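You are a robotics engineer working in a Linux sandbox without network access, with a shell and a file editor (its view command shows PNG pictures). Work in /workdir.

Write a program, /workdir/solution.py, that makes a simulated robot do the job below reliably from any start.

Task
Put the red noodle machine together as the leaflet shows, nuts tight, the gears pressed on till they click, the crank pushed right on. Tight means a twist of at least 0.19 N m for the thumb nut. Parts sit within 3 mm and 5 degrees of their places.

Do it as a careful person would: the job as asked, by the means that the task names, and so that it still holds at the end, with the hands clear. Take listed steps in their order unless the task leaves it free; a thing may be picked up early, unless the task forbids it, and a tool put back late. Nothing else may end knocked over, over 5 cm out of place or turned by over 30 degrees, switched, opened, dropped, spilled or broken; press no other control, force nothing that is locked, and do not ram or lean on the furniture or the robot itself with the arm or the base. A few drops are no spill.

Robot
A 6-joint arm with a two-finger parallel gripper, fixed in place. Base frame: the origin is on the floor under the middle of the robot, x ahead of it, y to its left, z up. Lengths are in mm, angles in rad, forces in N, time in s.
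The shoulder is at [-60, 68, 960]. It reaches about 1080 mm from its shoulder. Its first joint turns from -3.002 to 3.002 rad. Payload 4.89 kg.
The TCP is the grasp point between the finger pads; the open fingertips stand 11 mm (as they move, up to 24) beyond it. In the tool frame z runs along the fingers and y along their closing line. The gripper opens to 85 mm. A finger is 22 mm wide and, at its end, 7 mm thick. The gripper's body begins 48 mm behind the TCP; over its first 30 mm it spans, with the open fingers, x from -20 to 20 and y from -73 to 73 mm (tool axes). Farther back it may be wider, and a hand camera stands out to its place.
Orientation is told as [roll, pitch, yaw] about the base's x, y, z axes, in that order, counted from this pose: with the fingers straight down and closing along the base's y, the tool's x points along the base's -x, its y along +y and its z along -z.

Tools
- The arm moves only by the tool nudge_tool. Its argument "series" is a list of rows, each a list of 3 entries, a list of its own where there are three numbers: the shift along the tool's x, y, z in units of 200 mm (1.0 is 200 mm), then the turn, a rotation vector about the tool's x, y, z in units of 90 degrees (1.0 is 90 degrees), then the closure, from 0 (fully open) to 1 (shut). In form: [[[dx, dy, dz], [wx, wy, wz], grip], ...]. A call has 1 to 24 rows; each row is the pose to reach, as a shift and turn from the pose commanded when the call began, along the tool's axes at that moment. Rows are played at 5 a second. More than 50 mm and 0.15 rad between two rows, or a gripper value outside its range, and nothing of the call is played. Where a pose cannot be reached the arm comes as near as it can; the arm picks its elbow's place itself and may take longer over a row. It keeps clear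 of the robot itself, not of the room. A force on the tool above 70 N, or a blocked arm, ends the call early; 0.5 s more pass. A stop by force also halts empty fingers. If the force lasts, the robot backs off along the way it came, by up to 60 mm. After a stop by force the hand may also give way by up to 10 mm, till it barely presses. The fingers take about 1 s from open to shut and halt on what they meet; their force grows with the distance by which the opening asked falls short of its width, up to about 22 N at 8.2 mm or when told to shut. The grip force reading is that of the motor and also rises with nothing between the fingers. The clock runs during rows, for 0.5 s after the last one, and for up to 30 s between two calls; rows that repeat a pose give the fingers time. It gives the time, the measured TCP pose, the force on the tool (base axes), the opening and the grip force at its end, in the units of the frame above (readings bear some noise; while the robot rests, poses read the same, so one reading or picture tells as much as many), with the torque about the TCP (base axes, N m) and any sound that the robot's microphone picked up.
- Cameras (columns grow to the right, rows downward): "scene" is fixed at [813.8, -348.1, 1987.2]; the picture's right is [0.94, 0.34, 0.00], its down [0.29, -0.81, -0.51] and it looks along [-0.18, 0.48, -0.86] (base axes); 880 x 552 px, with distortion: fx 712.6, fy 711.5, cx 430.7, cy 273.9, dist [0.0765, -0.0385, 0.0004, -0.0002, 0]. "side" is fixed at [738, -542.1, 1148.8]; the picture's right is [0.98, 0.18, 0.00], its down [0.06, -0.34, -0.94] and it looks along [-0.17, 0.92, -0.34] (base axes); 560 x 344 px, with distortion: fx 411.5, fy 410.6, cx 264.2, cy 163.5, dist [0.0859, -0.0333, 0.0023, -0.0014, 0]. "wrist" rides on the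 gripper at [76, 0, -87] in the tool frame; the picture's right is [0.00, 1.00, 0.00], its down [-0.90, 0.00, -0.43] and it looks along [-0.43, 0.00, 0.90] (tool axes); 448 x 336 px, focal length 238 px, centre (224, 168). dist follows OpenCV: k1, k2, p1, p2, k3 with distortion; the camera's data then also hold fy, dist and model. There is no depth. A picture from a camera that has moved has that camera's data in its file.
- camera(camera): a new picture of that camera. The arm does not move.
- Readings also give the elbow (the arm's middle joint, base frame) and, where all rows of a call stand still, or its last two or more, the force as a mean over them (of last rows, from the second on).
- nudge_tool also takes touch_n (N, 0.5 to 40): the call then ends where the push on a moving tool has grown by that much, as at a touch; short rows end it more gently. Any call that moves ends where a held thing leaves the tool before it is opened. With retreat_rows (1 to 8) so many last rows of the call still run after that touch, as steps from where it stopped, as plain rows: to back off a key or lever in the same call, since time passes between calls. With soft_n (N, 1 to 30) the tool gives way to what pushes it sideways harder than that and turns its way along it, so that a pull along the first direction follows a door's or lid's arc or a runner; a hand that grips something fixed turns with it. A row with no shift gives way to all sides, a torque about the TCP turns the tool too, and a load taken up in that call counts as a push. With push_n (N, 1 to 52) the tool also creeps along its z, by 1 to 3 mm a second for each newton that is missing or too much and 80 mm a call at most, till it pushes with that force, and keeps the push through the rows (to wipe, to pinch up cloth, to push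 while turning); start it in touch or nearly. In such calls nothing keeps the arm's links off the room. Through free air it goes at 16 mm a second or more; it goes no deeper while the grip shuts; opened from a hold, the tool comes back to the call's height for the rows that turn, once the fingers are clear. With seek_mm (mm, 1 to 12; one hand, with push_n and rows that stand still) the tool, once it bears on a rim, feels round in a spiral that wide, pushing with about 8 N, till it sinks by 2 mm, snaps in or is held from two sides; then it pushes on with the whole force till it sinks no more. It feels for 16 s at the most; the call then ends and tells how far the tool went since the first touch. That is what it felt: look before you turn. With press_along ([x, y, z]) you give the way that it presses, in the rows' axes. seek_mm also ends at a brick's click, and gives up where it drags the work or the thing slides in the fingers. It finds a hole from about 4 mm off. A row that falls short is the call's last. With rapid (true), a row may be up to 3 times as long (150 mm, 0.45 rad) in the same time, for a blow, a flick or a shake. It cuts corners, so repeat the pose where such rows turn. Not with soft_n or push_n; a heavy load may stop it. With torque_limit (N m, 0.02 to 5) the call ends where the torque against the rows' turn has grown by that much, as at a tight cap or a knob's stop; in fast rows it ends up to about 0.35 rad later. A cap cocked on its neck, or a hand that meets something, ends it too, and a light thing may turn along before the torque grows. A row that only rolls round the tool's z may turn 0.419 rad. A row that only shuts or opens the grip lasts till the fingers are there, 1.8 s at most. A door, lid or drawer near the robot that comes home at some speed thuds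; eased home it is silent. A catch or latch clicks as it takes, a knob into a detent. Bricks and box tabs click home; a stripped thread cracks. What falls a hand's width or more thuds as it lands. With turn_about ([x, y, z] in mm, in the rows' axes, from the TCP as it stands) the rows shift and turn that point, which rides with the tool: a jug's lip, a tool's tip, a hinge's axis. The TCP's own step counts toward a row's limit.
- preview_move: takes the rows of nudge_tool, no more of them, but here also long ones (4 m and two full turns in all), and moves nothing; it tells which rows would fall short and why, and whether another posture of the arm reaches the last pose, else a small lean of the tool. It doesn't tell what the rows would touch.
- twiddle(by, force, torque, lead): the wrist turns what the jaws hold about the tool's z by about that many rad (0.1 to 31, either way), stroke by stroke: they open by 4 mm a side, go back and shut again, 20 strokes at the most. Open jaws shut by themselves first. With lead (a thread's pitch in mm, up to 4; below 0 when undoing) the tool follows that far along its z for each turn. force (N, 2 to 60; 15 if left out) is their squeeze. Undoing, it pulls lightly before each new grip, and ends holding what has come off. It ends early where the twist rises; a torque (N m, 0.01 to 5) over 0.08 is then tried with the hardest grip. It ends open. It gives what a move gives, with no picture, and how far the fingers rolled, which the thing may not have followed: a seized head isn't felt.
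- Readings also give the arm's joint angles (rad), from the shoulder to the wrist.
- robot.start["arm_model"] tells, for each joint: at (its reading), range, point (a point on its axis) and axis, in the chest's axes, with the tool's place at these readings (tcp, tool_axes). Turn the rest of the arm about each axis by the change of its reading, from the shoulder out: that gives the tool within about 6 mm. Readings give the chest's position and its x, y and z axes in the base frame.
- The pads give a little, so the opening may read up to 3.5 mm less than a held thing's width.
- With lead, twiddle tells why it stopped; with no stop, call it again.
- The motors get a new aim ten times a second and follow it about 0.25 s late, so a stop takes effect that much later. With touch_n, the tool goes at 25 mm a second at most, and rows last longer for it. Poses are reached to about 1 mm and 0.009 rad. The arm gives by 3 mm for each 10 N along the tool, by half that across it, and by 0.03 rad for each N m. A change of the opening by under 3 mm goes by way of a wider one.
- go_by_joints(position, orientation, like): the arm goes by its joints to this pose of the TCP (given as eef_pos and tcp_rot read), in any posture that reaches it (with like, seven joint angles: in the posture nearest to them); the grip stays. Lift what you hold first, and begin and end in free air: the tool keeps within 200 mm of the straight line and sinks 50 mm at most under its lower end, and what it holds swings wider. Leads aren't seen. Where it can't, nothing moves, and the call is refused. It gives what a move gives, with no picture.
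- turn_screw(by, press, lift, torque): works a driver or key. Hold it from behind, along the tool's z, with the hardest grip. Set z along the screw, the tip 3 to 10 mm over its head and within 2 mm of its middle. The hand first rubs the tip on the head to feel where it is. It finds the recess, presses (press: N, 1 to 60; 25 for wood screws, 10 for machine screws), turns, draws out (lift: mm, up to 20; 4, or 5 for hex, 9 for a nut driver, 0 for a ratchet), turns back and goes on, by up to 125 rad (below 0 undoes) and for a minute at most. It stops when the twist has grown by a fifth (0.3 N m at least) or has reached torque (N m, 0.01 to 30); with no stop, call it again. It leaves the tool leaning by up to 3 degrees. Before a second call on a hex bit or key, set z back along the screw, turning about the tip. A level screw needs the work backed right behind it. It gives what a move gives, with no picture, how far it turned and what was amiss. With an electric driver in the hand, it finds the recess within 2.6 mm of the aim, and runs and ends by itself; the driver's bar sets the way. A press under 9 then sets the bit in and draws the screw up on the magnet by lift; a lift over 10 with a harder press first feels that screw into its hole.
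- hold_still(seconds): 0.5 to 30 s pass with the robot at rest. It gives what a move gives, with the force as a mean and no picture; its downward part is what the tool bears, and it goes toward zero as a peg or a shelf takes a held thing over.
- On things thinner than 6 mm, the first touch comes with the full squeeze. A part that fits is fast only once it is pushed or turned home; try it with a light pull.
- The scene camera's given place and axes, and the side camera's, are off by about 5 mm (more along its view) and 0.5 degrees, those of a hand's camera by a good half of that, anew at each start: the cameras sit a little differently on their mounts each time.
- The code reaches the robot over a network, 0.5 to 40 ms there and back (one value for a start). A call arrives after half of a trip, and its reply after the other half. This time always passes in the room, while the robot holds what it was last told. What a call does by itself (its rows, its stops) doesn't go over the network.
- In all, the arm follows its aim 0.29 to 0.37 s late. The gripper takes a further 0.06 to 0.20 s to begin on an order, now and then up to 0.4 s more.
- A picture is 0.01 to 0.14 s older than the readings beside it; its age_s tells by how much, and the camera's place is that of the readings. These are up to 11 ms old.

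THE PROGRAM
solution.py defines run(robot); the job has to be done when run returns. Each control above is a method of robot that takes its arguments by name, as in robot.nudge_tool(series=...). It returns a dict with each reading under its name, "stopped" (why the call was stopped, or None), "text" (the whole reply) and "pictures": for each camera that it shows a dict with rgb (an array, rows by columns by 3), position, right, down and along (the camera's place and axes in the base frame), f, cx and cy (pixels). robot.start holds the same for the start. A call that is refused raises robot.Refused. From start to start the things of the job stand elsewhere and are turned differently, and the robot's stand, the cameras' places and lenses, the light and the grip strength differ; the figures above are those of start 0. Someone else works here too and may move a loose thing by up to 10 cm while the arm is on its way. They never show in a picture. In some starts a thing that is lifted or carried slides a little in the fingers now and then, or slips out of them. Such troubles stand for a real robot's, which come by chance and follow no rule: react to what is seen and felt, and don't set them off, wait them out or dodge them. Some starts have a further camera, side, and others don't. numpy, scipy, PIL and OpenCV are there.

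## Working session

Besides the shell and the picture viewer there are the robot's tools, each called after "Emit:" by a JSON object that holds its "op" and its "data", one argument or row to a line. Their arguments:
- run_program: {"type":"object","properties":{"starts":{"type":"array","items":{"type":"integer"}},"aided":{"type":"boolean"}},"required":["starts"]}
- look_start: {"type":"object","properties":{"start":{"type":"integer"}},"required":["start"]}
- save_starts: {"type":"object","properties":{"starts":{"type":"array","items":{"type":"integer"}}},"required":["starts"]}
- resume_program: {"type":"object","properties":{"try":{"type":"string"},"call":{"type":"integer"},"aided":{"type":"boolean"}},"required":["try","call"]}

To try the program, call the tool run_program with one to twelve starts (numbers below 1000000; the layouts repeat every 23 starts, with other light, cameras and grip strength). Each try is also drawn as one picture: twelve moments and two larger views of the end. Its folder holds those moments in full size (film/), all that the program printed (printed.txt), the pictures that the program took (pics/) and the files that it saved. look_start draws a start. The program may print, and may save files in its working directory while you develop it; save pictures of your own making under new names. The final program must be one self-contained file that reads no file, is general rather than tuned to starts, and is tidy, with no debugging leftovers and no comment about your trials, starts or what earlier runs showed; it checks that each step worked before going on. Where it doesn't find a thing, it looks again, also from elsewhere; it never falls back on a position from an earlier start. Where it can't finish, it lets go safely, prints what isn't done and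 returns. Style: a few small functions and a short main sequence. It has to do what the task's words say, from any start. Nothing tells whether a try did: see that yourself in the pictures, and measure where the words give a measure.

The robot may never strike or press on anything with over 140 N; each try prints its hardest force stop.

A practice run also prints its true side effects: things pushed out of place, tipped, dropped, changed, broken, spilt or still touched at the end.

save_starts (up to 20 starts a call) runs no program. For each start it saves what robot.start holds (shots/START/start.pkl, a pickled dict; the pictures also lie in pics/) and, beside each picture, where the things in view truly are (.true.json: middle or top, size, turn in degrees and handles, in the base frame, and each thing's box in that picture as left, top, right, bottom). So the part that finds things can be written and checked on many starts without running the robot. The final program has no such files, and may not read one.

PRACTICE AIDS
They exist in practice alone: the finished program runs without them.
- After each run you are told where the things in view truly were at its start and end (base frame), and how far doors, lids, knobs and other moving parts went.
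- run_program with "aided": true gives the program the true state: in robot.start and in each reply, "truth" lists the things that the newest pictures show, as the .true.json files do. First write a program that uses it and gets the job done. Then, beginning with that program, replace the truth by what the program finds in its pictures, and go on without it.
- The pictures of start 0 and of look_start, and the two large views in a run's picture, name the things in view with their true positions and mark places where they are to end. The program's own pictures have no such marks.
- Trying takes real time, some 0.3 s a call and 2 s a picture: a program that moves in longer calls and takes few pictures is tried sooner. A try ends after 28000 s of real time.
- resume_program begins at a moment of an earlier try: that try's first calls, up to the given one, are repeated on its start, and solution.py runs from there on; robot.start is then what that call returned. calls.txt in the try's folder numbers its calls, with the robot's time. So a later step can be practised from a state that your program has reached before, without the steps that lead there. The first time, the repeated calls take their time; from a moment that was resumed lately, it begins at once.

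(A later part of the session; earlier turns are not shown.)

```bash
cd /workdir && cat src/f_bench.py src/g_plan.py
```

```text
# ---------------------------------------------------------------- the table and what is on it

TABLE_GREY = np.array([132, 118, 114])
HALF_TURN = np.arange(60) * np.pi / 60
SWEEP_SHIFTS = (0, 50, -50)
FRAME_BEARINGS = ((.3, -.45, 270), (1.2, .3, 290), (2.6, 0, 250), (-.2, .3, 330), (-1.3, 0, 240), (-2.6, 0, 300))
SEAT_BEARINGS = ((0, .3, 220), (1.6, .3, 220), (-1.6, .3, 220), (0, -.4, 220))
SEARCH_BEARINGS = ((0, -.3, 330), (0, .3, 330), (1.5, .3, 300), (-1.5, .3, 300))


class Bench:
    """What the robot knows of its table, and the looks and moves that rest on that."""

    def __init__(self, robot):
        self.robot, self.arm = robot, Arm(robot)
        self.mount, self.gain = np.eye(4), 1.                            # the hand camera's errors of seat and colour
        self.frame = self.patch = self.held = self.last_seen = None      # held: in the tool's frame
        self.fixtures, self.loose, self.fitted = [], [], []       # fitted: in the machine frame's own

    @property
    def table(self):
        return self.patch[2, 3]

    @property
    def machine(self):
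        return [self.frame] + [part.carried(self.frame.T) for part in self.fitted] if self.frame else []

    @property
    def things(self):
        return self.machine + self.loose + self.fixtures

    def around(self, thing=None):
        """What may hide a thing or stand in its place."""
        load = [self.held.carried(self.arm.T)] if self.held else []
        return [t for t in self.things + load if t is not thing and t.shape is not TRAY]

    def is_clear(self, tool, width, margin, load=None, but=None, height=0):
        """Whether the hand, and a load in it, would keep a margin from the things on the table, and a height above it."""
        movers = [Thing(hand_shape(round(width)), tool)] + ([load.carried(tool)] if load else []) + self.arm.wrist_joints(tool)
        return (min(m.bottom for m in movers) > self.table + max(margin, height)
                and all(m.gap(t, margin) >= margin for t in self.things if t is not but for m in movers))

    def travel(self, goal):
        """Goes up, across and down to a pose, as low as the things on the way allow."""
        arm = self.arm
        least = 70 * (norm((goal - arm.T)[:2, 3]) > 120)
        for height in max(arm.T[2, 3], goal[2, 3]) + np.arange(0, 400, 25):
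            a, b = (arm.within_reach(shifted(T, UP * (height - T[2, 3]))) for T in (arm.T, goal))
            across = arm.route(a, b)
            if all(self.is_clear(T, arm.width, 18, self.held, height=least) for T in across):
                break
        if arm.play(arm.route(arm.T, a) + across + arm.route(b, goal)):
            raise Trouble('the arm was stopped on its way')

    def approach(self, goal):
        if norm((goal - self.arm.T)[:3, 3]) < 25 and norm(turn_of(inv(goal) @ self.arm.T)) < .3:
            self.arm.line(goal)
        else:
            self.travel(goal)

    def look(self):
        self.arm.rest()
        return View(self.arm.picture(), self.gain).on_hand(self.arm.T, self.arm.width, self.mount)

    def look_from(self, tool):
        """A picture from a pose, or from as far above it as the open hand needs."""
        for lift in range(0, 300, 15):
            raised = self.arm.within_reach(shifted(tool, UP * lift))
            if self.is_clear(raised, 85, 10, self.held):
                break
        self.travel(raised)
        if not self.held and self.arm.closure:
            self.arm.open_to(85)
        return self.look()

    def look_round(self, centre, bearings):
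        """Pictures of a point from several sides, leans and distances."""
        views, out = [], np.arctan2(centre[1], centre[0])
        for yaw, pitch, distance in bearings:
            tool = pose(rz=out + yaw) @ pose(ry=pitch) @ DOWN
            views.append(self.look_from(placed(tool, centre - moved(tool @ CAMERA, (0, -.12 * distance, distance)))))
        return views

    def sweep(self, shift=0):
        """Pictures of the whole patch, there and back."""
        stations = [(m * s, y + shift, m) for y, m in ((90, -1), (-150, 1)) for s in np.linspace(-460, 460, 7)]
        return [self.look_from(self.patch @ pose(x, y, 300, rx=-.15) @ pose(rz=np.pi * (m < 0)) @ DOWN) for x, y, m in stations]

    def table_maps(self, views):
        return EdgeMaps(views, self.patch @ pose(0, -50), (660, 400))

    def maps_round(self, point):
        centre = np.r_[point[:2], self.table]
        return EdgeMaps(self.look_round(centre, SEARCH_BEARINGS), placed(self.patch, centre), (170, 170))

    # ------------------------------------------------------------ finding things

    def find_trays(self):
        """Lays the working patch over the two trays that the fixed camera shows; its y points to the robot's side."""
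        for turn in (.8, -1.6, .8):
            view = View(self.robot.camera(camera='scene')['pictures']['scene'])
            blobs = blue_blobs(EdgeMaps([view], pose(650, 0, TABLE), (650, 1200)), np.ptp(TRAY.corners, axis=0)[:2])
            pairs = [(one + other, a, b) for (one, a), (other, b) in itertools.product(blobs, blobs) if 480 < norm(b - a) < 760 and a[1] < b[1]]
            if pairs:
                _, a, b = min(pairs, key=lambda pair: pair[0])
                self.patch = pose(*(a + b) / 2, rz=np.arctan2(*(b - a)[1::-1]))
                return
            self.arm.line(pose(rz=turn) @ self.arm.T)
        raise Trouble('the trays were not found')

    def find_leaflet(self, views):
        """The leaflet stands behind the machine; its printed lines mislead, so it is tried at many places along its foot."""
        behind = EdgeMaps(views, self.patch @ pose(0, -280), (400, 150))
        guesses = find(LEAFLET, [pose()], behind, self.machine, 1, np.pi + rad(np.arange(-21, 22, 3)))
        tries = [measure(Thing(LEAFLET, guess.T @ pose(y=y)), views, self.machine) for guess in guesses for y in range(-160, 161, 10)]
        return sorted(tries, key=lambda t: t.merit)[-1:]

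    def balance(self, views):
        """Sets the hand camera's colours so that the table, which fills most of the patch, is of one and the same grey."""
        points = moved(self.patch, np.mgrid[-650:651:25, -400:301:25, :1].reshape(3, -1).T)
        gain = TABLE_GREY / np.median(np.vstack([view.colours(points) for view in views]), 0)
        self.gain = self.gain * gain
        for view in views:
            view.image *= gain

    def calibrate(self, views):
        """Fits the frame's place and the hand camera's true seat together; tells whether they match the views well."""
        tries = []
        for depth, turn in itertools.product((0, 8, -8), ENDS):
            for view in views:
                view.T = view.nominal @ pose(z=depth)
            frame = Thing(FRAME, placed(turn @ self.frame.T, np.r_[self.frame.T[:2, 3], TABLE]))
            for reaches in ((9, 6, 4, 3), (3, 2, 1.5, 1.5)):
                frame = fit(frame, views, (3, 3, 1, .003, .003, .02), reaches=reaches, mount_spread=(2, 2, 3, .005, .005, .005))
            tries.append((frame, inv(views[0].nominal) @ views[0].T))
        print('  calibrate', 0, [round(t.evidence) for t, _ in tries], '%.2f' % max(t.support for t, _ in tries))  # DEV
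        self.frame, self.mount = max(tries, key=lambda pair: pair[0].evidence)
        self.patch[2, 3] = self.frame.T[2, 3]
        for view in views:
            view.T = view.nominal @ self.mount
        return self.frame.support > .35

    def find_frame(self):
        """Sweeps the table till the frame is found and measured; gives the sweep's pictures."""
        for shift in SWEEP_SHIFTS:
            views = self.sweep(shift)
            self.balance(views)
            self.frame = next(iter(find(FRAME, [pose()], self.table_maps(views), [], 1, least=-np.inf)), None)
            self.fixtures = self.find_leaflet(views)
            if self.frame and self.calibrate(views + self.look_round(self.frame.centre, FRAME_BEARINGS)):
                return views
        raise Trouble('the frame was not found')

    def survey(self):
        """Finds the frame, the fixtures and the loose parts."""
        self.find_trays()
        maps = self.table_maps(self.find_frame())
        self.fixtures += find(TRAY, [pose()], maps, self.machine, 2, HALF_TURN, least=.12)
        for shift in SWEEP_SHIFTS:
            maps = self.table_maps(self.sweep(shift)) if shift else maps
            rows = find(GEAR_ROW, [pose(z=25)], maps, self.around(), 1, least=.12)
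            rollers = find(SMOOTH, ROLLER.rests[:1], maps, self.around() + rows, 4)
            print('  stock', 0, len(rows), len(rollers))  # DEV
            if rows and len(rollers) == 4:
                break
        else:
            raise Trouble('the gears and rollers were not all found')
        self.fixtures.append(Thing(GEAR_RACK, rows[0].T))
        self.loose = [Thing(GEAR, rows[0].T @ pose(y=y)) for y in PEGS] + name_rollers(rollers, maps.views)
        for shape, count in ((GUARD, 1), (CRANK, 1), (HOPPER, 1), (NUT, 4), (WIPER, 2), (BAR, 2)):
            self.loose += find(shape, HANDLING[shape].rests[:HANDLING[shape].usual], maps, self.around(), count)

    def look_closely(self, guess):
        """Measures a guess anew from close by, where it may turn out to lie in another way."""
        views, others = self.look_round(guess.centre, SEAT_BEARINGS), self.around()
        maps = EdgeMaps(views, placed(self.patch, np.r_[guess.T[:2, 3], self.table]), (guess.shape.radius + 20,) * 2)
        tries = [climb(measure(guess, views, others), views, others)] + find_fallen(guess.shape, maps, others)
        return settle(max(tries, key=lambda t: t.evidence), views, others, self.table)

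    def search(self, shape):
        """Looks for a missing part where one was last, then all over the table."""
        for shift in [None] * (self.last_seen is not None) + list(SWEEP_SHIFTS):
            maps = self.maps_round(self.last_seen) if shift is None else self.table_maps(self.sweep(shift))
            for guess in find_fallen(shape, maps, self.around(), EVERY_WAY * (shift is None))[:2]:
                part = self.look_closely(guess)
                print(f'  SEARCH #{CALLS[0]}', shape.name, shift, moved(inv(self.patch), part.centre).round(), 'up', part.T[2, :3], '%.2f %d > %.2f %d' % (guess.support, guess.evidence, part.support, part.evidence))  # DEV
                if part.support > .33:
                    return part
        raise Failure(f'no {shape.name} was found')

    def locate(self, shape):
        """The loose parts of a shape, at least one."""
        if not any(t.shape is shape for t in self.loose):
            self.loose.append(self.search(shape))
        return [t for t in self.loose if t.shape is shape]

    def mislay(self, part):
        self.loose.remove(part)
        self.last_seen = part.centre

    def confirm(self, part, views):
        """Measures a part anew; one that the last view does not show in its place is given up as missing."""
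        seen = settle(part, views, self.around(part), self.table)
        last = fit(seen, views[-1:], (3, 3, .1, .001, .001, .03), self.around(part), reaches=(6, 4, 2, 1.5))
        print('   confirm', part.shape.name, (seen.centre - part.centre).round(1), 'z %.1f' % (seen.T - self.patch)[2, 3], '%.2f %.2f' % (seen.support, last.support), (last.centre - seen.centre).round(1))  # DEV
        if seen.support < .2 or last.support < .17 or norm(last.centre - seen.centre) > 3:
            self.mislay(part)
            raise Trouble(f'the {part.shape.name} is not where it was')
        part.T = seen.T

    def follow_frame(self, view):
        """Where a view does not show the frame in its place, it is found anew; tells whether the hand went off for that."""
        seen = fit(self.frame, [view], (2, 2, .1, .001, .001, .02), self.around(self.frame))
        print('      frame', d6(inv(self.frame.T) @ seen.T)[[0, 1, 5]].round(1), '%.2f' % seen.support)  # DEV
        if seen.support > .25 and norm(seen.centre - self.frame.centre) < 1.6 and norm(turn_of(inv(self.frame.T) @ seen.T)) < .012:
            return False
        maps = self.maps_round(self.frame.centre)
        tries = [measure(self.frame, maps.views, self.around(self.frame))] + find(FRAME, [pose()], maps, [], 1, least=-np.inf)
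        self.frame = fit(max(tries, key=lambda t: t.evidence), maps.views, (2, 2, .1, .001, .001, .02), self.around(self.frame))
        print('  FRAME anew', d6(inv(seen.T) @ self.frame.T).round(1), '%.2f' % self.frame.support)  # DEV
        return True


# ---------------------------------------------------------------- choosing grasps and places

Goal = namedtuple('Goal', 'poses way shorts lead', defaults=(UP, (0,), 35))      # where a part is to go, and from where
Grasp = namedtuple('Grasp', 'cost hold width opening')
SLACKS = ((0, 7, 1.8), (.15, 5, 1.5), (.3, 3.2, 1.2), (.8, 2.3, .3))            # cost, a finger's gap to the part, and to others


def handy_poses(hold, goal):
    """The poses of a goal at which the tool would not lean too far, the most upright first."""
    tilts = np.arccos(np.clip(-np.array(goal.poses)[:, 2, :3] @ hold[:3, 2], -1, 1)).round(2)
    return [goal.poses[i] for i in np.argsort(tilts, kind='stable')[:np.sum(tilts < np.clip(tilt_of(hold) + .1, 1, 1.5))]]


def ways_down(shape, T, best):
    """The poses in which a part may be let go so as to come to rest at T."""
    leans, twins = ONLY + ROCKED.get(shape, []) * best, HANDLING[shape].twins if shape in (NUT, GEAR) else ONLY
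    return Goal([T @ lean @ twin for lean in leans for twin in twins])


class Planner(Bench):
    """Works out where the hand has room and reach."""

    def __init__(self, robot):
        super().__init__(robot)
        self.balked = []                      # tool poses that the fingers could not get to
        self.begin_step()

    def begin_step(self):
        self.slacks, self.impasses = SLACKS[:-1], 0
        self.spots = {}                       # for each thing, where there is room to set it down

    def hangs(self, part):
        return part.shape is GEAR and any(t.shape is GEAR_RACK and t.distance(moved(part.T, [(-7, 0, 0)])) < 1.5 for t in self.fixtures)

    def leaving(self, part, tool):
        """The tool's way out with a part: a gear first comes off its peg."""
        free = shifted(tool, part.T[:3, 0] * 26 * self.hangs(part))
        return free, shifted(free, UP * 35)

    def seat_goal(self, shape, seat):
        how = HANDLING[shape]
        return Goal([self.frame.T @ seat @ twin for twin in how.twins], self.frame.T[:3, :3] @ how.way, how.shorts, how.entry + 22)

    def placing(self, hold, width, goal, part=None):
        """The pose of a goal to which the hand can bring a part most nearly upright, and how far short it must stop; or None."""
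        for short, T in itertools.product(goal.shorts, handy_poses(hold, goal)):
            tool = shifted(T @ hold, goal.way * short)
            path = tool, tool @ pose(z=-32), shifted(T @ hold, goal.way * goal.lead)
            if all(self.is_clear(at, width + 4, .8, but=part) for at in path) and self.arm.reaches(*path[::-1]):
                return T, short
        return None

    def fitting_slack(self, part, tool, width):
        """The cost and the opening with which the fingers can go round a part and take it out, or None."""
        free, lifted = self.leaving(part, tool)
        if self.arm.reaches(tool, tool @ pose(z=-45), lifted):
            for cost, slack, margin in self.slacks:
                if all(self.is_clear(T, width + 2 * slack, margin) for T in (tool, tool @ pose(z=-12), tool @ pose(z=-30))):
                    load = part.carried(inv(tool)) if self.hangs(part) else None
                    return (cost, width + 2 * slack) if self.is_clear(lifted, width, 1) and self.is_clear(free, width, .3, load, part) else None
        return None

    def pose_cost(self, tool):
        return tilt_of(tool) + sum(.6 for T in self.balked if norm((T - tool)[:3, 3]) < 10 and abs(T[:3, 1] @ tool[:3, 1]) > .9)

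    def plan_grasp(self, part, goal=None):
        """The least awkward grasp that suits both the part's place and a goal, or None."""
        how, best, unsuited = HANDLING[part.shape], None, set()
        options = [(grip.cost + self.pose_cost(part.T @ hold), k, hold) for k, grip in enumerate(how.grips) for hold in grip.holds]
        for cost, k, hold in sorted(options, key=lambda option: option[0]):
            if best and cost > best.cost:
                break
            width = how.grips[k].width
            handy = k not in unsuited and tilt_of(part.T @ hold) < .9 and (not goal or handy_poses(hold, goal))
            slack = handy and self.fitting_slack(part, part.T @ hold, width)
            if slack and (not best or cost + slack[0] < best.cost):
                if goal and not self.placing(hold, width, goal, part):
                    unsuited.add(k)
                else:
                    best = Grasp(cost + slack[0], hold, width, slack[1])
        return best

    def free_spots(self, shape, maps):
        """For each rest and way round, the spot on bare table or tray where a part has most room, near the robot and off the machine."""
        room, spots = np.pad(maps.room(), PAD), []
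        y, x = np.mgrid[0:maps.size[1]:5, 0:maps.size[0]:5].reshape(2, -1)
        at = moved(maps.corner, np.c_[x, y, 0 * x] * CELL)
        merit = np.minimum(norm((at - self.frame.centre)[:, :2], axis=1), 260) - abs(norm(at[:, :2], axis=1) - 600) / 2
        rests = [rest for rest in HANDLING[shape].rests if Thing(shape, rest).bottom < TRAY_FLOOR + 1]
        for (rank, rest), turn in itertools.product(enumerate(rests), spins('rz', 30)):
            outline = (moved(turn @ rest, some(shape.points, 80))[:, :2] / CELL).round().astype(int) + PAD
            space = room[y[:, None] + outline[:, 1], x[:, None] + outline[:, 0]].min(1)
            score = np.where(space > 8, merit + 6 * np.minimum(space, 35), -np.inf)
            k = score.argmax()
            on_tray = any(t.shape is TRAY and t.distance(at[k:k + 1] + 2 * UP) < 0 for t in self.fixtures)
            if space[k] > 8:
                spots.append((rank, -score[k], placed(maps.corner, at[k] - UP * TRAY_FLOOR * (not on_tray)) @ turn @ rest))
        return [ways_down(shape, T, rank == 0) for rank, _, T in sorted(spots, key=lambda spot: spot[:2])]

    def plan_supposing(self, mover, T, part, goal):
        """The grasp for a part that there would be if the mover, which may be that part, stood at T."""
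        real, mover.T = mover.T, T
        grasp = self.plan_grasp(part, goal)
        mover.T = real
        return grasp

    def choose_spot(self, mover, spots, part, goal):
        """A spot for the mover after which the part can go to its goal, or else can go to such a spot; or None."""
        good = []
        for spot in spots:
            if self.plan_supposing(mover, spot.poses[0], part, goal):
                if self.plan_grasp(mover, spot):
                    return spot
                good += spot.poses
        if good and mover is part:
            return next((spot for spot in spots if self.plan_grasp(part, spot) and self.plan_supposing(part, spot.poses[0], part, Goal(good))), None)
        return None

    def plan_move(self, part, goal):
        """A thing and a spot for it that bring a part nearer to its goal: the part itself, or what is in its way."""
        def distance(thing):
            return min(norm(thing.centre - part.centre), norm(thing.centre - goal.poses[0][:3, 3]))
        maps = None
        for mover in [t for t in sorted(self.loose, key=distance) if t.shape in FREE_STANDING or t is part and t.shape is GEAR][:4]:
            helps = mover is part or self.plan_supposing(mover, shifted(mover.T, UP * 2000), part, goal)
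            if helps and self.plan_grasp(mover):
                if mover not in self.spots:
                    maps = maps or self.table_maps(self.sweep())
                    self.spots[mover] = self.free_spots(mover.shape, maps)
                spot = self.choose_spot(mover, self.spots[mover], part, goal)
                if spot:
                    return mover, spot
        raise self.impasse(part)

    def impasse(self, part):
        """The trouble of finding no grip: next, less room for the fingers must do, and then the part is looked for anew."""
        self.spots, self.slacks, self.impasses = {}, SLACKS, self.impasses + 1
        if self.impasses == 2:
            self.mislay(part)
        return (Trouble if self.impasses < 3 else Failure)(f'there is no good way to grip the {part.shape.name}')
```

```bash
cd /workdir && cat src/h_job.py src/i_main.py; cat dev/x1.py; cat ed.py; cat sm.sh
```

```text
# ---------------------------------------------------------------- taking parts and putting them in

ASIDES = ((0, 0), (1.3, 0), (-1.3, 0), (0, 1.2), (0, -1.2), (2.6, 0), (-2.6, 0))
PUSHED_ON = {GEAR: 16.1, CRANK: 24.6}        # how far the face to push on is from the part's origin


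class Fitter(Planner):
    """Takes the parts from the table and puts them into the frame."""
    grasp = source = None                    # how the held part was gripped, and the tool's pose where it came free

    @property
    def pads(self):
        """The middle of the grip, in the tool's frame."""
        return pose(z=tip_reach(self.grasp.width) - 5)

    # ------------------------------------------------------------ picking up and setting down

    def choose_grasp(self, part, goal):
        self.grasp = self.plan_grasp(part, goal)
        if not self.grasp:
            raise Trouble(f'the {part.shape.name} cannot be gripped as it lies')
        return part.T @ self.grasp.hold

    def take(self, part, goal):
        """Looks at a part from close by, grips it and lifts it out."""
        arm, tool = self.arm, self.choose_grasp(part, goal)
        views = [self.look_from(tool @ pose(-50, 30, -110)), self.look_from(tool @ pose(z=-55))]
        self.confirm(part, views)
        tool = self.choose_grasp(part, goal)
        print('  take', part.shape.name, 'tilt %.0f cost %.2f' % (np.degrees(tilt_of(tool)), self.grasp.cost), self.grasp[2:])  # DEV
        arm.open_to(self.grasp.opening)
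        self.approach(tool @ pose(z=-45))
        for back in (20, 0):
            if arm.line(tool @ pose(z=-back), step=5, touch_n=6):
                self.balked.append(tool)
                raise Trouble(f'the fingers met something at the {part.shape.name}')
        self.confirm(part, views + [self.look()])
        self.grip(part)
        self.source, lifted = self.leaving(part, arm.T)
        arm.play(arm.route(arm.T, self.source, 5) + arm.route(self.source, lifted, 7))
        self.check_held(self.look())

    def grip(self, part):
        """Shuts the fingers on a part, which centres it between them."""
        arm, width = self.arm, self.grasp.width
        arm.open_to(0)
        if not width - 4.5 < arm.width < width + 2:
            raise Trouble(f'the fingers did not close on the {part.shape.name}')
        self.loose.remove(part)
        self.held, arm.least_width = part.carried(inv(arm.T)), max(1.5, width - 7)
        self.held.T[1, 3] -= (self.held.T @ self.grasp.hold @ self.pads)[1, 3]

    def check_held(self, view):
        """Measures the part in the fingers; it is taken to have slid only where that fits clearly better."""
        part, pads, tries = self.held.carried(self.arm.T), self.arm.T @ self.pads, []
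        fall = unit(-pads[2, :3] * (1, 0, 1))
        for x, drop, pitch in itertools.product((-4, -2, 0, 2, 4), (0, 2.5, 5, 7.5, 10), (-.06, 0, .06)):
            slid = part.carried(pads @ pose(*fall * drop + (x, 0, 0), ry=pitch) @ inv(pads))
            tries.append(fit(slid, [view], (1, .2, .5, .005, .02, .005), reaches=(4, 2.5, 1.5), pivot=pads))
            tries[-1].evidence -= 20 + 2 * drop
        best, same = max(tries, key=lambda t: t.evidence), fit(part, [view], (.1, .2, .1, .005, .002, .005), reaches=(2, 1.5, 1.5), pivot=pads)
        print(f'   #{CALLS[0]} held', d6(inv(pads) @ same.T @ inv(part.T) @ pads).round(1), '%.0f' % same.evidence, d6(inv(pads) @ best.T @ inv(part.T) @ pads).round(1), '%.0f w%.1f' % (best.evidence + 20, self.arm.width))  # DEV
        if best.evidence > same.evidence and part.shape is not WIPER:
            same = best
        self.held = same.carried(inv(self.arm.T))

    def push(self, way, force):
        """Pushes along a way until the tool goes no further."""
        for _ in range(6):
            before = self.arm.T
            self.arm.press(way, force)
            if (self.arm.T - before)[:3, 3] @ way < .7:
                break

    def release(self):
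        self.arm.open_to(self.grasp.width + 5)
        self.held = None
        self.withdraw()

    def withdraw(self):
        back = self.arm.T @ pose(z=-32)
        self.arm.play(self.arm.route(self.arm.T, back, 8) + self.arm.route(back, self.arm.within_reach(shifted(back, UP * 20)), 10))

    def choose_placing(self, goal):
        """Where the held part is to go; the grasp as planned counts if the grasp as measured leaves too little room."""
        placing = self.placing(inv(self.held.T), self.grasp.width, goal) or self.placing(self.grasp.hold, self.grasp.width, goal)
        if not placing:
            raise Trouble(f'the hand has no room to let go of the {self.held.shape.name}')
        return placing

    def set_down(self, T, rests_at):
        """Lowers the held part to a pose until it stands, and lets go."""
        self.travel(shifted(T, UP * 35) @ inv(self.held.T))
        self.check_held(self.look())
        self.arm.line(shifted(T, UP * 2) @ inv(self.held.T), step=3, touch_n=4)
        self.push(-UP, 3)
        part = Thing(self.held.shape, rests_at)
        self.release()
        self.loose.append(part)

    def fetch(self, shape, seat):
        """Takes the handiest part of a shape; first moves it, or what is in its way, if it could not go to its seat else."""
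        for _ in range(4):
            goal = self.seat_goal(shape, seat)
            plans = [(self.plan_grasp(part, goal), part) for part in self.locate(shape)]
            grasp, part = min(plans, key=lambda plan: plan[0].cost if plan[0] else np.inf)
            if grasp:
                return self.take(part, goal)
            mover, spot = self.plan_move(part, goal)
            print('  MOVE', mover.shape.name, d6(mover.T).round(), d6(spot.poses[0]).round())  # DEV
            self.take(mover, spot)
            self.set_down(self.choose_placing(spot)[0], spot.poses[0])
            self.spots = {self.loose[-1]: self.spots[mover]}
        raise Trouble(f'the {shape.name} could not be taken')

    # ------------------------------------------------------------ putting in

    def tool_for(self, seat, back=0.):
        """Where the tool must be for the held part to stand that far before its seat."""
        return self.frame.T @ shifted(seat, np.multiply(HANDLING[self.held.shape].way, back)) @ inv(self.held.T)

    def stand_off(self, seat):
        """How far the held part is from its seat."""
        return (inv(self.frame.T) @ self.arm.T @ self.held.T - seat)[:3, 3] @ HANDLING[self.held.shape].way

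    def bring(self, seat, back):
        """Carries the held part to a distance before its seat, and looks at it and at the frame there."""
        self.travel(self.tool_for(seat, back))
        view = self.look()
        self.check_held(view)
        if self.follow_frame(view):
            self.travel(self.tool_for(seat, back))

    def enter_askew(self, seat):
        """A wiper is hardly shorter than the gap between the walls, so it goes down askew and is turned straight there."""
        for turn in (.3, -.3):
            askew = seat @ pose(rz=turn)
            if self.arm.reaches(self.tool_for(askew, 26), self.tool_for(askew, 80)):
                break
        self.bring(askew, 80)
        if self.arm.line(self.tool_for(askew, 29), step=5, touch_n=4):
            raise Trouble('the wiper did not go between the walls')
        self.arm.play([self.tool_for(seat @ pose(rz=turn * k), 29) for k in (.7, .4, .25, .15, .07, 0)])

    def insert(self, seat):
        """Brings the held part into its seat; where it lands on a rim, it is drawn back and tried a little to one side."""
        arm, shape, how = self.arm, self.held.shape, HANDLING[self.held.shape]
        goal = self.seat_goal(shape, seat)
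        twin, short = self.choose_placing(goal)
        seat, arm.heard = inv(self.frame.T) @ twin, ''
        if shape is WIPER:
            self.enter_askew(seat)
        else:
            self.bring(seat, goal.lead)
            arm.line(self.tool_for(seat, how.entry + 10), step=5, touch_n=4)
        for a, b in ASIDES:
            self.check_held(self.look())
            aim, inward = shifted(seat, (a, b, 0) if how.way[2] else (0, a, b)), -self.frame.T[:3, :3] @ how.way
            for back in (6, 3):
                arm.line(self.tool_for(aim, how.entry + back), step=3)
            arm.line(self.tool_for(aim, short - 1), step=2, touch_n=5)
            print('  at', shape.name, off(self, seat), 'tilt %.0f' % np.degrees(tilt_of(arm.T)), 'short', short)  # DEV
            if self.stand_off(seat) > short + 1 or not short:
                self.push(inward, 8)
            print('  pushed', off(self, seat), arm.reply['force'], arm.reply['ft_torque'])  # DEV
            if self.stand_off(seat) < short + 4.5:
                return
            arm.line(shifted(arm.T, -inward * (how.entry + 8 - self.stand_off(seat))), step=4)
        raise Trouble(f'the {shape.name} did not go in')

    def tighten(self, seat):
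        """Turns the nut down its stud, from straight above, until the twist says that it is tight; tells whether it did."""
        arm, stud = self.arm, (self.frame.T @ seat)[:3, 3]
        tool = tool_at(stud + UP * (6.5 + tip_reach(26)), np.arctan2(stud[1], stud[0]))
        arm.open_to(38)
        self.approach(shifted(tool, UP * 35))
        tight = False
        for _ in range(6):
            tool = tool_at(tool[:3, 3], lean_and_yaw(arm.T)[1])
            if tight or arm.line(tool, step=4, touch_n=6):
                break
            tight = 'rose to the torque' in arm.note(self.robot.twiddle(by=31, force=15, torque=.26, lead=1.))['text']
            print('  twiddled', ((arm.T - tool)[:3, 3]).round(1))  # DEV
            if arm.width < 34 and not tight:
                arm.open_to(38)
        arm.line(shifted(arm.T, UP * 45), step=12)
        return tight

    def press_home(self, shape, seat):
        """Pushes a gear along its shaft till it clicks, or the crank to its stop, with the shut fingertips; tells whether it is home."""
        arm, outward = self.arm, self.frame.T[:3, :3] @ HANDLING[shape].way
        home = moved(self.frame.T @ seat, (PUSHED_ON[shape], 0, 0)) + outward * 11 + UP * (tip_reach(0) - 6)
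        tools = [tool_at(home, yaw_of(self.frame.T) + turn) for turn in (0, np.pi)]
        tool = min(tools, key=lambda T: norm(turn_of(inv(T) @ arm.T)) + 9 * (not arm.reaches(T, shifted(T, UP * 50 + outward * 20))))
        arm.open_to(0)
        self.approach(shifted(tool, UP * 45 + outward * 20))
        arm.line(shifted(tool, outward * 20), step=5, touch_n=5)
        arm.line(shifted(tool, -outward * 2), step=2, touch_n=4)
        for force in (4, 8, 14, 18):
            arm.press(-outward, force, rows=10)
            print('  home', force, ((arm.T - tool)[:3, 3] @ self.frame.T[:3, :3]).round(1), (arm.reply['force'] @ self.frame.T[:3, :3]).round(1), arm.heard)  # DEV
            if 'snap' in arm.heard:
                break
        left = (arm.T - tool)[:3, 3] @ outward
        arm.line(shifted(arm.T, outward * 10), step=4)
        arm.line(shifted(arm.T, UP * 50), step=12)
        return abs(left) < 2.5 if shape is CRANK else 'snap' in arm.heard

    def is_seated(self, shape, seat, within):
        """Whether the part is seen so near its seat, from where the hand is or else from several sides."""
        def seen(views, twins):
            seats = [shifted(seat, np.multiply(HANDLING[shape].way, back)) for back in range(0, within, 3)]
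            parts = [Thing(shape, self.frame.T @ at @ twin) for at in seats for twin in twins]
            fits = [(fit(part, views, (1.5, 1.5, 1.5, .02, .02, .02), self.around()), part) for part in parts]
            best, part = max(fits, key=lambda pair: pair[0].evidence)
            print('  inspect', len(views), ((best.centre - part.centre) @ self.frame.T[:3, :3]).round(1), '%.2f' % best.support)  # DEV
            return best.support > .3 and norm(best.centre - part.centre) < 3
        if seen([self.look()], ONLY):
            return True
        views = self.look_round((self.frame.T @ seat)[:3, 3], SEAT_BEARINGS)
        self.follow_frame(views[-1])
        return seen(views, ROUND if shape is CRANK else ONLY)

    # ------------------------------------------------------------ a whole step

    def back_off(self):
        """After trouble: gives up what has slipped away, and takes the hand out of the work."""
        arm = self.arm
        if self.held and not arm.least_width:
            self.held, self.last_seen = None, arm.T[:3, 3]
        if self.held:
            arm.line(shifted(arm.T, UP * 40), step=5, touch_n=15)
        else:
            arm.open_to(arm.width + 8)
            self.withdraw()

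    def mount_part(self, shape, seat):
        """One step of the leaflet, tried again where it goes wrong."""
        inserted = False
        self.begin_step()
        for _ in range(8):
            try:
                if self.held and (self.held.shape is not GEAR or shape is not GEAR):
                    self.put_back()
                if not inserted:
                    if not self.held:
                        self.fetch(shape, seat)
                        mark(self, f'{len(self.fitted)}h')  # DEV
                    self.insert(seat)
                    self.release()
                    inserted = True
                fast = self.tighten(seat) if shape is NUT else shape not in PUSHED_ON or self.press_home(shape, seat)
                if not self.is_seated(shape, seat, 3 if fast else 12):
                    inserted, self.last_seen = False, moved(self.frame.T @ seat, shape.centre)
                    raise Trouble(f'the {shape.name} is not in its seat')
                if fast:
                    self.fitted.append(Thing(shape, seat))
                    return
            except (Trouble, self.robot.Refused) as trouble:
                print(f'{trouble}; trying again')
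                self.back_off()
        raise Failure(f'the {shape.name} could not be put in')

    def put_back(self):
        """Sets the held part down where it came from."""
        self.set_down(*[self.source @ self.held.T] * 2)

    def stand_clear(self):
        """Lets go safely of what is still held, and lifts the hand away."""
        try:
            if self.held:
                self.put_back()
        except (Trouble, self.robot.Refused):
            if self.arm.least_width:
                self.arm.least_width = None
                self.push(-UP, 3)
                self.release()
        self.arm.line(self.arm.within_reach(shifted(self.arm.T, UP * 120)), step=20, touch_n=15)
# ---------------------------------------------------------------- the job

def run(robot):
    fitter = Fitter(robot)
    try:
        fitter.survey()
        for shape, seat in STEPS:
            fitter.mount_part(shape, seat)
        print('The noodle machine is put together.')
    except (Failure, robot.Refused) as failure:
        print(f'Stopped, as {failure}. Not in place:', ', '.join(shape.name for shape, _ in STEPS[len(fitter.fitted):]))
    fitter.stand_clear()
def off(b,seat): return (d6(inv(b.frame.T)@b.arm.T@b.held.T@inv(placed(seat,np.zeros(3))))-np.r_[seat[:3,3],0,0,0]).round(1)
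def run(robot):
    R=RESUMES[min(RESUMES,key=lambda t:abs(t-robot.start.get('time_s',0)))] if RESUMES else None
    b=Fitter(Spy(robot,R))
    try:
        if R: restore(b,R); CALLS[0]=R['call']
        else: b.survey(); mark(b,0)
        for k in KS:
            b.mount_part(*STEPS[k]); mark(b,k+1)
    except Failure as t: print('TROUBLE',t); say('TROUBLE',t,len(b.fitted))
    finally: dump()
    b.stand_clear()
def sub(p,*pairs):
    p='/workdir/'+p; s=open(p).read()
    for a,b in zip(pairs[::2],pairs[1::2]):
        assert a in s,(p,a); s=s.replace(a,b)
    open(p,'w').write(s)
def between(p,a,b,new):
    p='/workdir/'+p; s=open(p).read(); i=s.index(a); j=s.index(b,i) if b else len(s); open(p,'w').write(s[:i]+new+s[j:])
#!/bin/bash
# sm.sh RUN: troubles per start
for d in runs/$1_*; do echo "-- ${d#*start}: $(grep -h 'trying again\|MOVE\|SEARCH\|FRAME anew\|TROUBLE' $d/log.txt | sed 's/; trying again//; s/MOVE \([a-z]*\).*/MOVE \1/; s/FRAME anew.*/FRAME/' | uniq -c | tr -s ' ' | tr '\n' '|' | cut -c1-600) $(grep '^==' $d/log.txt | tail -1)"; done
```

```bash
cd /workdir && cat t51.py; cat t58.py; cat t60.py; cat t61.py; cat t43.py; cat t54.py; cat lb.py; ls runs | tail -14
```

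```text
from lb import *
import re
def recs(run):
    txt=open(f'runs/{run}/full.txt').read()
    for blk in re.split(r'\n(?=#\d+ )',txt):
        m=re.search(r'joint angles: (\[.*?\])',blk)
        if m: yield int(re.match(r'#(\d+)',blk)[1]),np.array(eval(m[1]))[Arm.JOINTS],'leant on' in blk,blk
for run in sys.argv[1:]:
    V=[v for v in getviews(run) if v.s and v.loose]; b=lb(run,0); out=[]
    for c,q,hit,blk in recs(run):
        v=min(V,key=lambda v:abs(v.call-c))
        if c<60: continue
        T,P,A=b.arm.links(q); things=[v.frame]+v.fitted+v.loose+v.fixtures
        if not hit and tilt_of(T)<.45: continue
        def d(p): 
            return min((norm(moved(t.T,t.shape.points)-p,axis=1).min(),t.shape.name) for t in things)
        out.append((c,hit,round(np.degrees(tilt_of(T))),[d(p) for p in (P[3],P[4],P[5])],[round(p[2]-740) for p in P[2:]]))
    sel=[o for o in out if o[1]] or sorted(out,key=lambda o:min(x[0] for x in o[3][:2]))[:1]
    for c,hit,t,ds,z in sel: print(run,c,hit,t,[(round(a),n) for a,n in ds],z)
print(b.arm.pivots.round(),b.arm.axes.round(2),b.arm.home,b.arm.home_tool.round(2))
from lb import *
import re,glob
for f in sorted(glob.glob('runs/02[026]*/full.txt')+glob.glob('runs/017*/full.txt')):
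    run=f.split('/')[1]; B=re.split(r'\n(?=#\d+ )',open(f).read())
    def g(b,k): return np.array(eval(re.search(k+r': (.*)',b)[1]))
    for i,blk in enumerate(B):
        if 'left the tool' in blk:
            b=lb(run,0); P=lambda x:moved(inv(b.patch),g(x,'eef_pos')).round().astype(int).tolist()
            j=i-1
            while g(B[j-1],'grip_force')>5 and g(B[j-1],'width')>1: j-=1
            print(run,blk[:5],'w',g(B[j],'width'),'grip at',P(B[j]),'prev',P(B[i-1]),'lost at',P(blk),'dt grip %.1f call %.1f'%(g(blk,'time_s')-g(B[j],'time_s'),g(blk,'time_s')-g(B[i-1],'time_s')),re.search(r'row \d+',blk)[0],'yaw',g(B[i-1],'tcp_rot')[2],g(blk,'tcp_rot')[2],'frame',moved(inv(b.patch),b.frame.centre).round())
from t40 import *
for r in [x[5:] for g in sys.argv[1:] for x in sorted(glob.glob('runs/'+g))]:
    b,V=quick(r); P=inv(b.patch); n=int(r[9:])
    behind = EdgeMaps(V, b.patch @ pose(0, -280), (400, 150))
    g = find(LEAFLET, [pose()], behind, b.machine, 1, np.pi + rad(np.arange(-21, 22, 3)))[0]
    x0=(P@g.T)[0,3]; T=[measure(Thing(LEAFLET,g.T@pose(y=y)),V,b.machine) for y in range(-400,401,10)]
    T=sorted(T,key=lambda t:-t.merit); top=[]
    for t in T:
        if all(norm(t.centre-u.centre)>12 for u in top): top.append(t)
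    print(n,n%23,'guess %d'%x0,[(*d6(P@t.T)[[0,1,5]].round().astype(int).tolist(),round(t.merit*100)) for t in top[:3]],flush=True)
from t40 import *
def mk(a,b,t,h,f,so,si,c=14):
    # outer top half sizes a,b; top thickness t; outer foot drawn in by so, inner foot by si
    def sec(k,m): return [(m*(k-so),0),(m*k,h),(m*(k-t),h),(m*(k-t-si),0)]
    return Shape('tray',[box(-(a-t-si-1),a-t-si-1,-(b-t-si-1),b-t-si-1,0,f)]+[prism(0,sec(b,m),-a+c,a-c) for m in BOTH]+[prism(1,sec(a,m),-b+c,b-c) for m in BOTH],colour='blue',gap=8)
D=[]
for r in sys.argv[1:]:
    b,V=quick(r); A=[v for v in getviews(r)[20:] if v.s and not v.held and v.call<400 and v.tool[2,3]<900]
    for t in [t for t in lb(r,0).fixtures if t.shape is TRAY]:
        T=pose(*t.T[:2,3],b.table,rz=yaw_of(t.T)); near=[v for v in A if norm((v.tool-T)[:2,3])<230]
        vs=nearest_views(t,V,4)+near[::max(1,len(near)//5)][:5]; D.append([T,vs])
def score(p,upd=False):
    s=mk(*p); e=0; sup=[]
    for d in D:
        t=fit(Thing(s,d[0]),d[1],(3,3,.01,1e-4,1e-4,.02),reaches=(5,3,2,1.5) if upd else (2,1.5)); e+=t.evidence; sup.append(t.support)
        if upd: d[0]=t.T
    return e,np.mean(sup)
p=np.array([174,126,4.7,11.5,4,0.01,0.01]); print(score(p,True)); best=score(p)[0]
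for step in (2,1,1,.5):
    for i in range(7):
        for m in (1,-1):
            while True:
                q=p.copy(); q[i]+=m*step
                if q[2]<.6 or q[4]<.6: break
                e=score(q)[0]
                if e>best+2: best,p=e,q
                else: break
    print(p,score(p,True),flush=True); best=score(p)[0]
s=mk(*p); ims=[]
for d in D[:2]:
    for v in d[1][-3:]: ims.append(draw(v,[Thing(s,d[0])],1.2)[::-1,::-1])
mont(ims,range(9),f'v/{sys.argv[1][-2:]}.png',3,1)
from t40 import *
def one(r):
    b,V=quick(r); n=int(r.split('start')[1]); tr=truth(n%23); maps=b.table_maps(V); out=[]
    def show(name,ts,k):
        out.append(name+' '+' '.join(('|' if i==k else '')+'%d/%d'%(t.support*100,t.evidence)+('' if t.shape in(NUT,TRAY,GEAR_ROW) or i>=k or min(norm(t.centre-q['centre']) for q in tr if t.shape.name.split()[-1] in q['name'])<9 else '!') for i,t in enumerate(ts))); return ts[:k]
    b.fixtures+=show('tr',find(TRAY,[pose()],maps,b.machine,2,HALF_TURN,least=0),2)
    rows=show('row',find(GEAR_ROW,[pose(z=25)],maps,b.around(),1,least=0),1)
    b.loose=rows+show('ro',find(SMOOTH,ROLLER.rests[:1],maps,b.around()+rows,5,least=0),4)
    for shape,count in ((GUARD, 1), (CRANK, 1), (HOPPER, 1), (NUT, 4), (WIPER, 2), (BAR, 2)):
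        b.loose+=show(shape.name[:2].upper(),find(shape,HANDLING[shape].rests[:HANDLING[shape].usual],maps,b.around(),count+1,least=0),count)
    print(n,*out,flush=True)
for r in [x[5:] for g in sys.argv[1:] for x in sorted(glob.glob('runs/'+g))]: one(r)
"""every step of recorded runs planned with the present code"""
from lb import *
import time
def tl(T): return int(np.degrees(tilt_of(T)))
for run in sys.argv[1:]:
    S=pickle.load(open(f'runs/{run}/state.pkl','rb')); V=None; s=run[9:]+':'; t0=time.time()
    for k in range(19):
        if k not in S: break
        b=lb(run,k); sh=STEPS[k][0]; goal=b.seat_goal(*STEPS[k]); parts=[t for t in b.loose if t.shape is sh]
        if not parts: s+=' -'; continue
        try:
          for _ in range(4):
            g,p=min([(b.plan_grasp(p,goal),p) for p in parts],key=lambda x:x[0].cost if x[0] else 99)
            if g: s+=f' {g.cost:.1f}'; break
            if V is None:
                V=getviews(run)[:14]
                for v in V: v.T=v.nominal@b.mount; v.image*=S[0].get('gain',1.)
            b.sweep=lambda:V
            m,spot=b.plan_move(p,goal); g=b.plan_grasp(m,spot); T,_=b.placing(g.hold,g.width,spot,m)
            s+=f' [{k} {m.shape.name[:5]} w{g.width:.0f} {tl(m.T@g.hold)}>{tl(T@g.hold)}]'; m.T=spot.poses[0]; b.spots={m:b.spots[m]}
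        except Failure as t: s+=f' FAIL{k}'
    print(s,'%ds'%(time.time()-t0),flush=True)
"""load a bench from a run's marked state"""
from sv import *
import core
core.print=lambda *a,**k:None
np.set_printoptions(precision=1,suppress=True,linewidth=170)
def d6(T): return np.r_[T[:3,3],np.degrees(turn_of(T))]
core.d6=d6; core.CALLS=[0]
class R: pass
def lb(run,tag):
    n=int(run.split('start')[1]); r=R(); r.start=pickle.load(open(f'shots/{n%23}/start.pkl','rb'))
    b=Fitter(r); d=pickle.load(open(f'runs/{run}/state.pkl','rb'))[tag] if not isinstance(tag,dict) else tag
    b.mount,b.patch=d['mount'],d['patch']; b.frame=unpack(d['frame'])[0]; b.held=(unpack(d['held'])+[None])[0]
    b.fixtures,b.loose,b.fitted=(unpack(d[k]) for k in('fixtures','loose','fitted')); b.grasp=d.get('grasp') and Grasp(*d['grasp'])
    return b
def rep(b,tool,w):
    h=Thing(hand_shape(round(w)),tool)
    return [int(b.arm.reaches(T)) for T in (tool,tool@pose(z=-45),shifted(tool,UP*35))],[(t.shape.name,round(float(h.gap(t,3)),1)) for t in b.things if h.gap(t,3)<3],round(float(h.bottom-b.table),1)
024_start44
025_start45
026_start46
026_start47
026_start48
026_start49
026_start50
026_start51
026_start52
026_start53
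026_start54
026_start55
026_start56
026_start57
```

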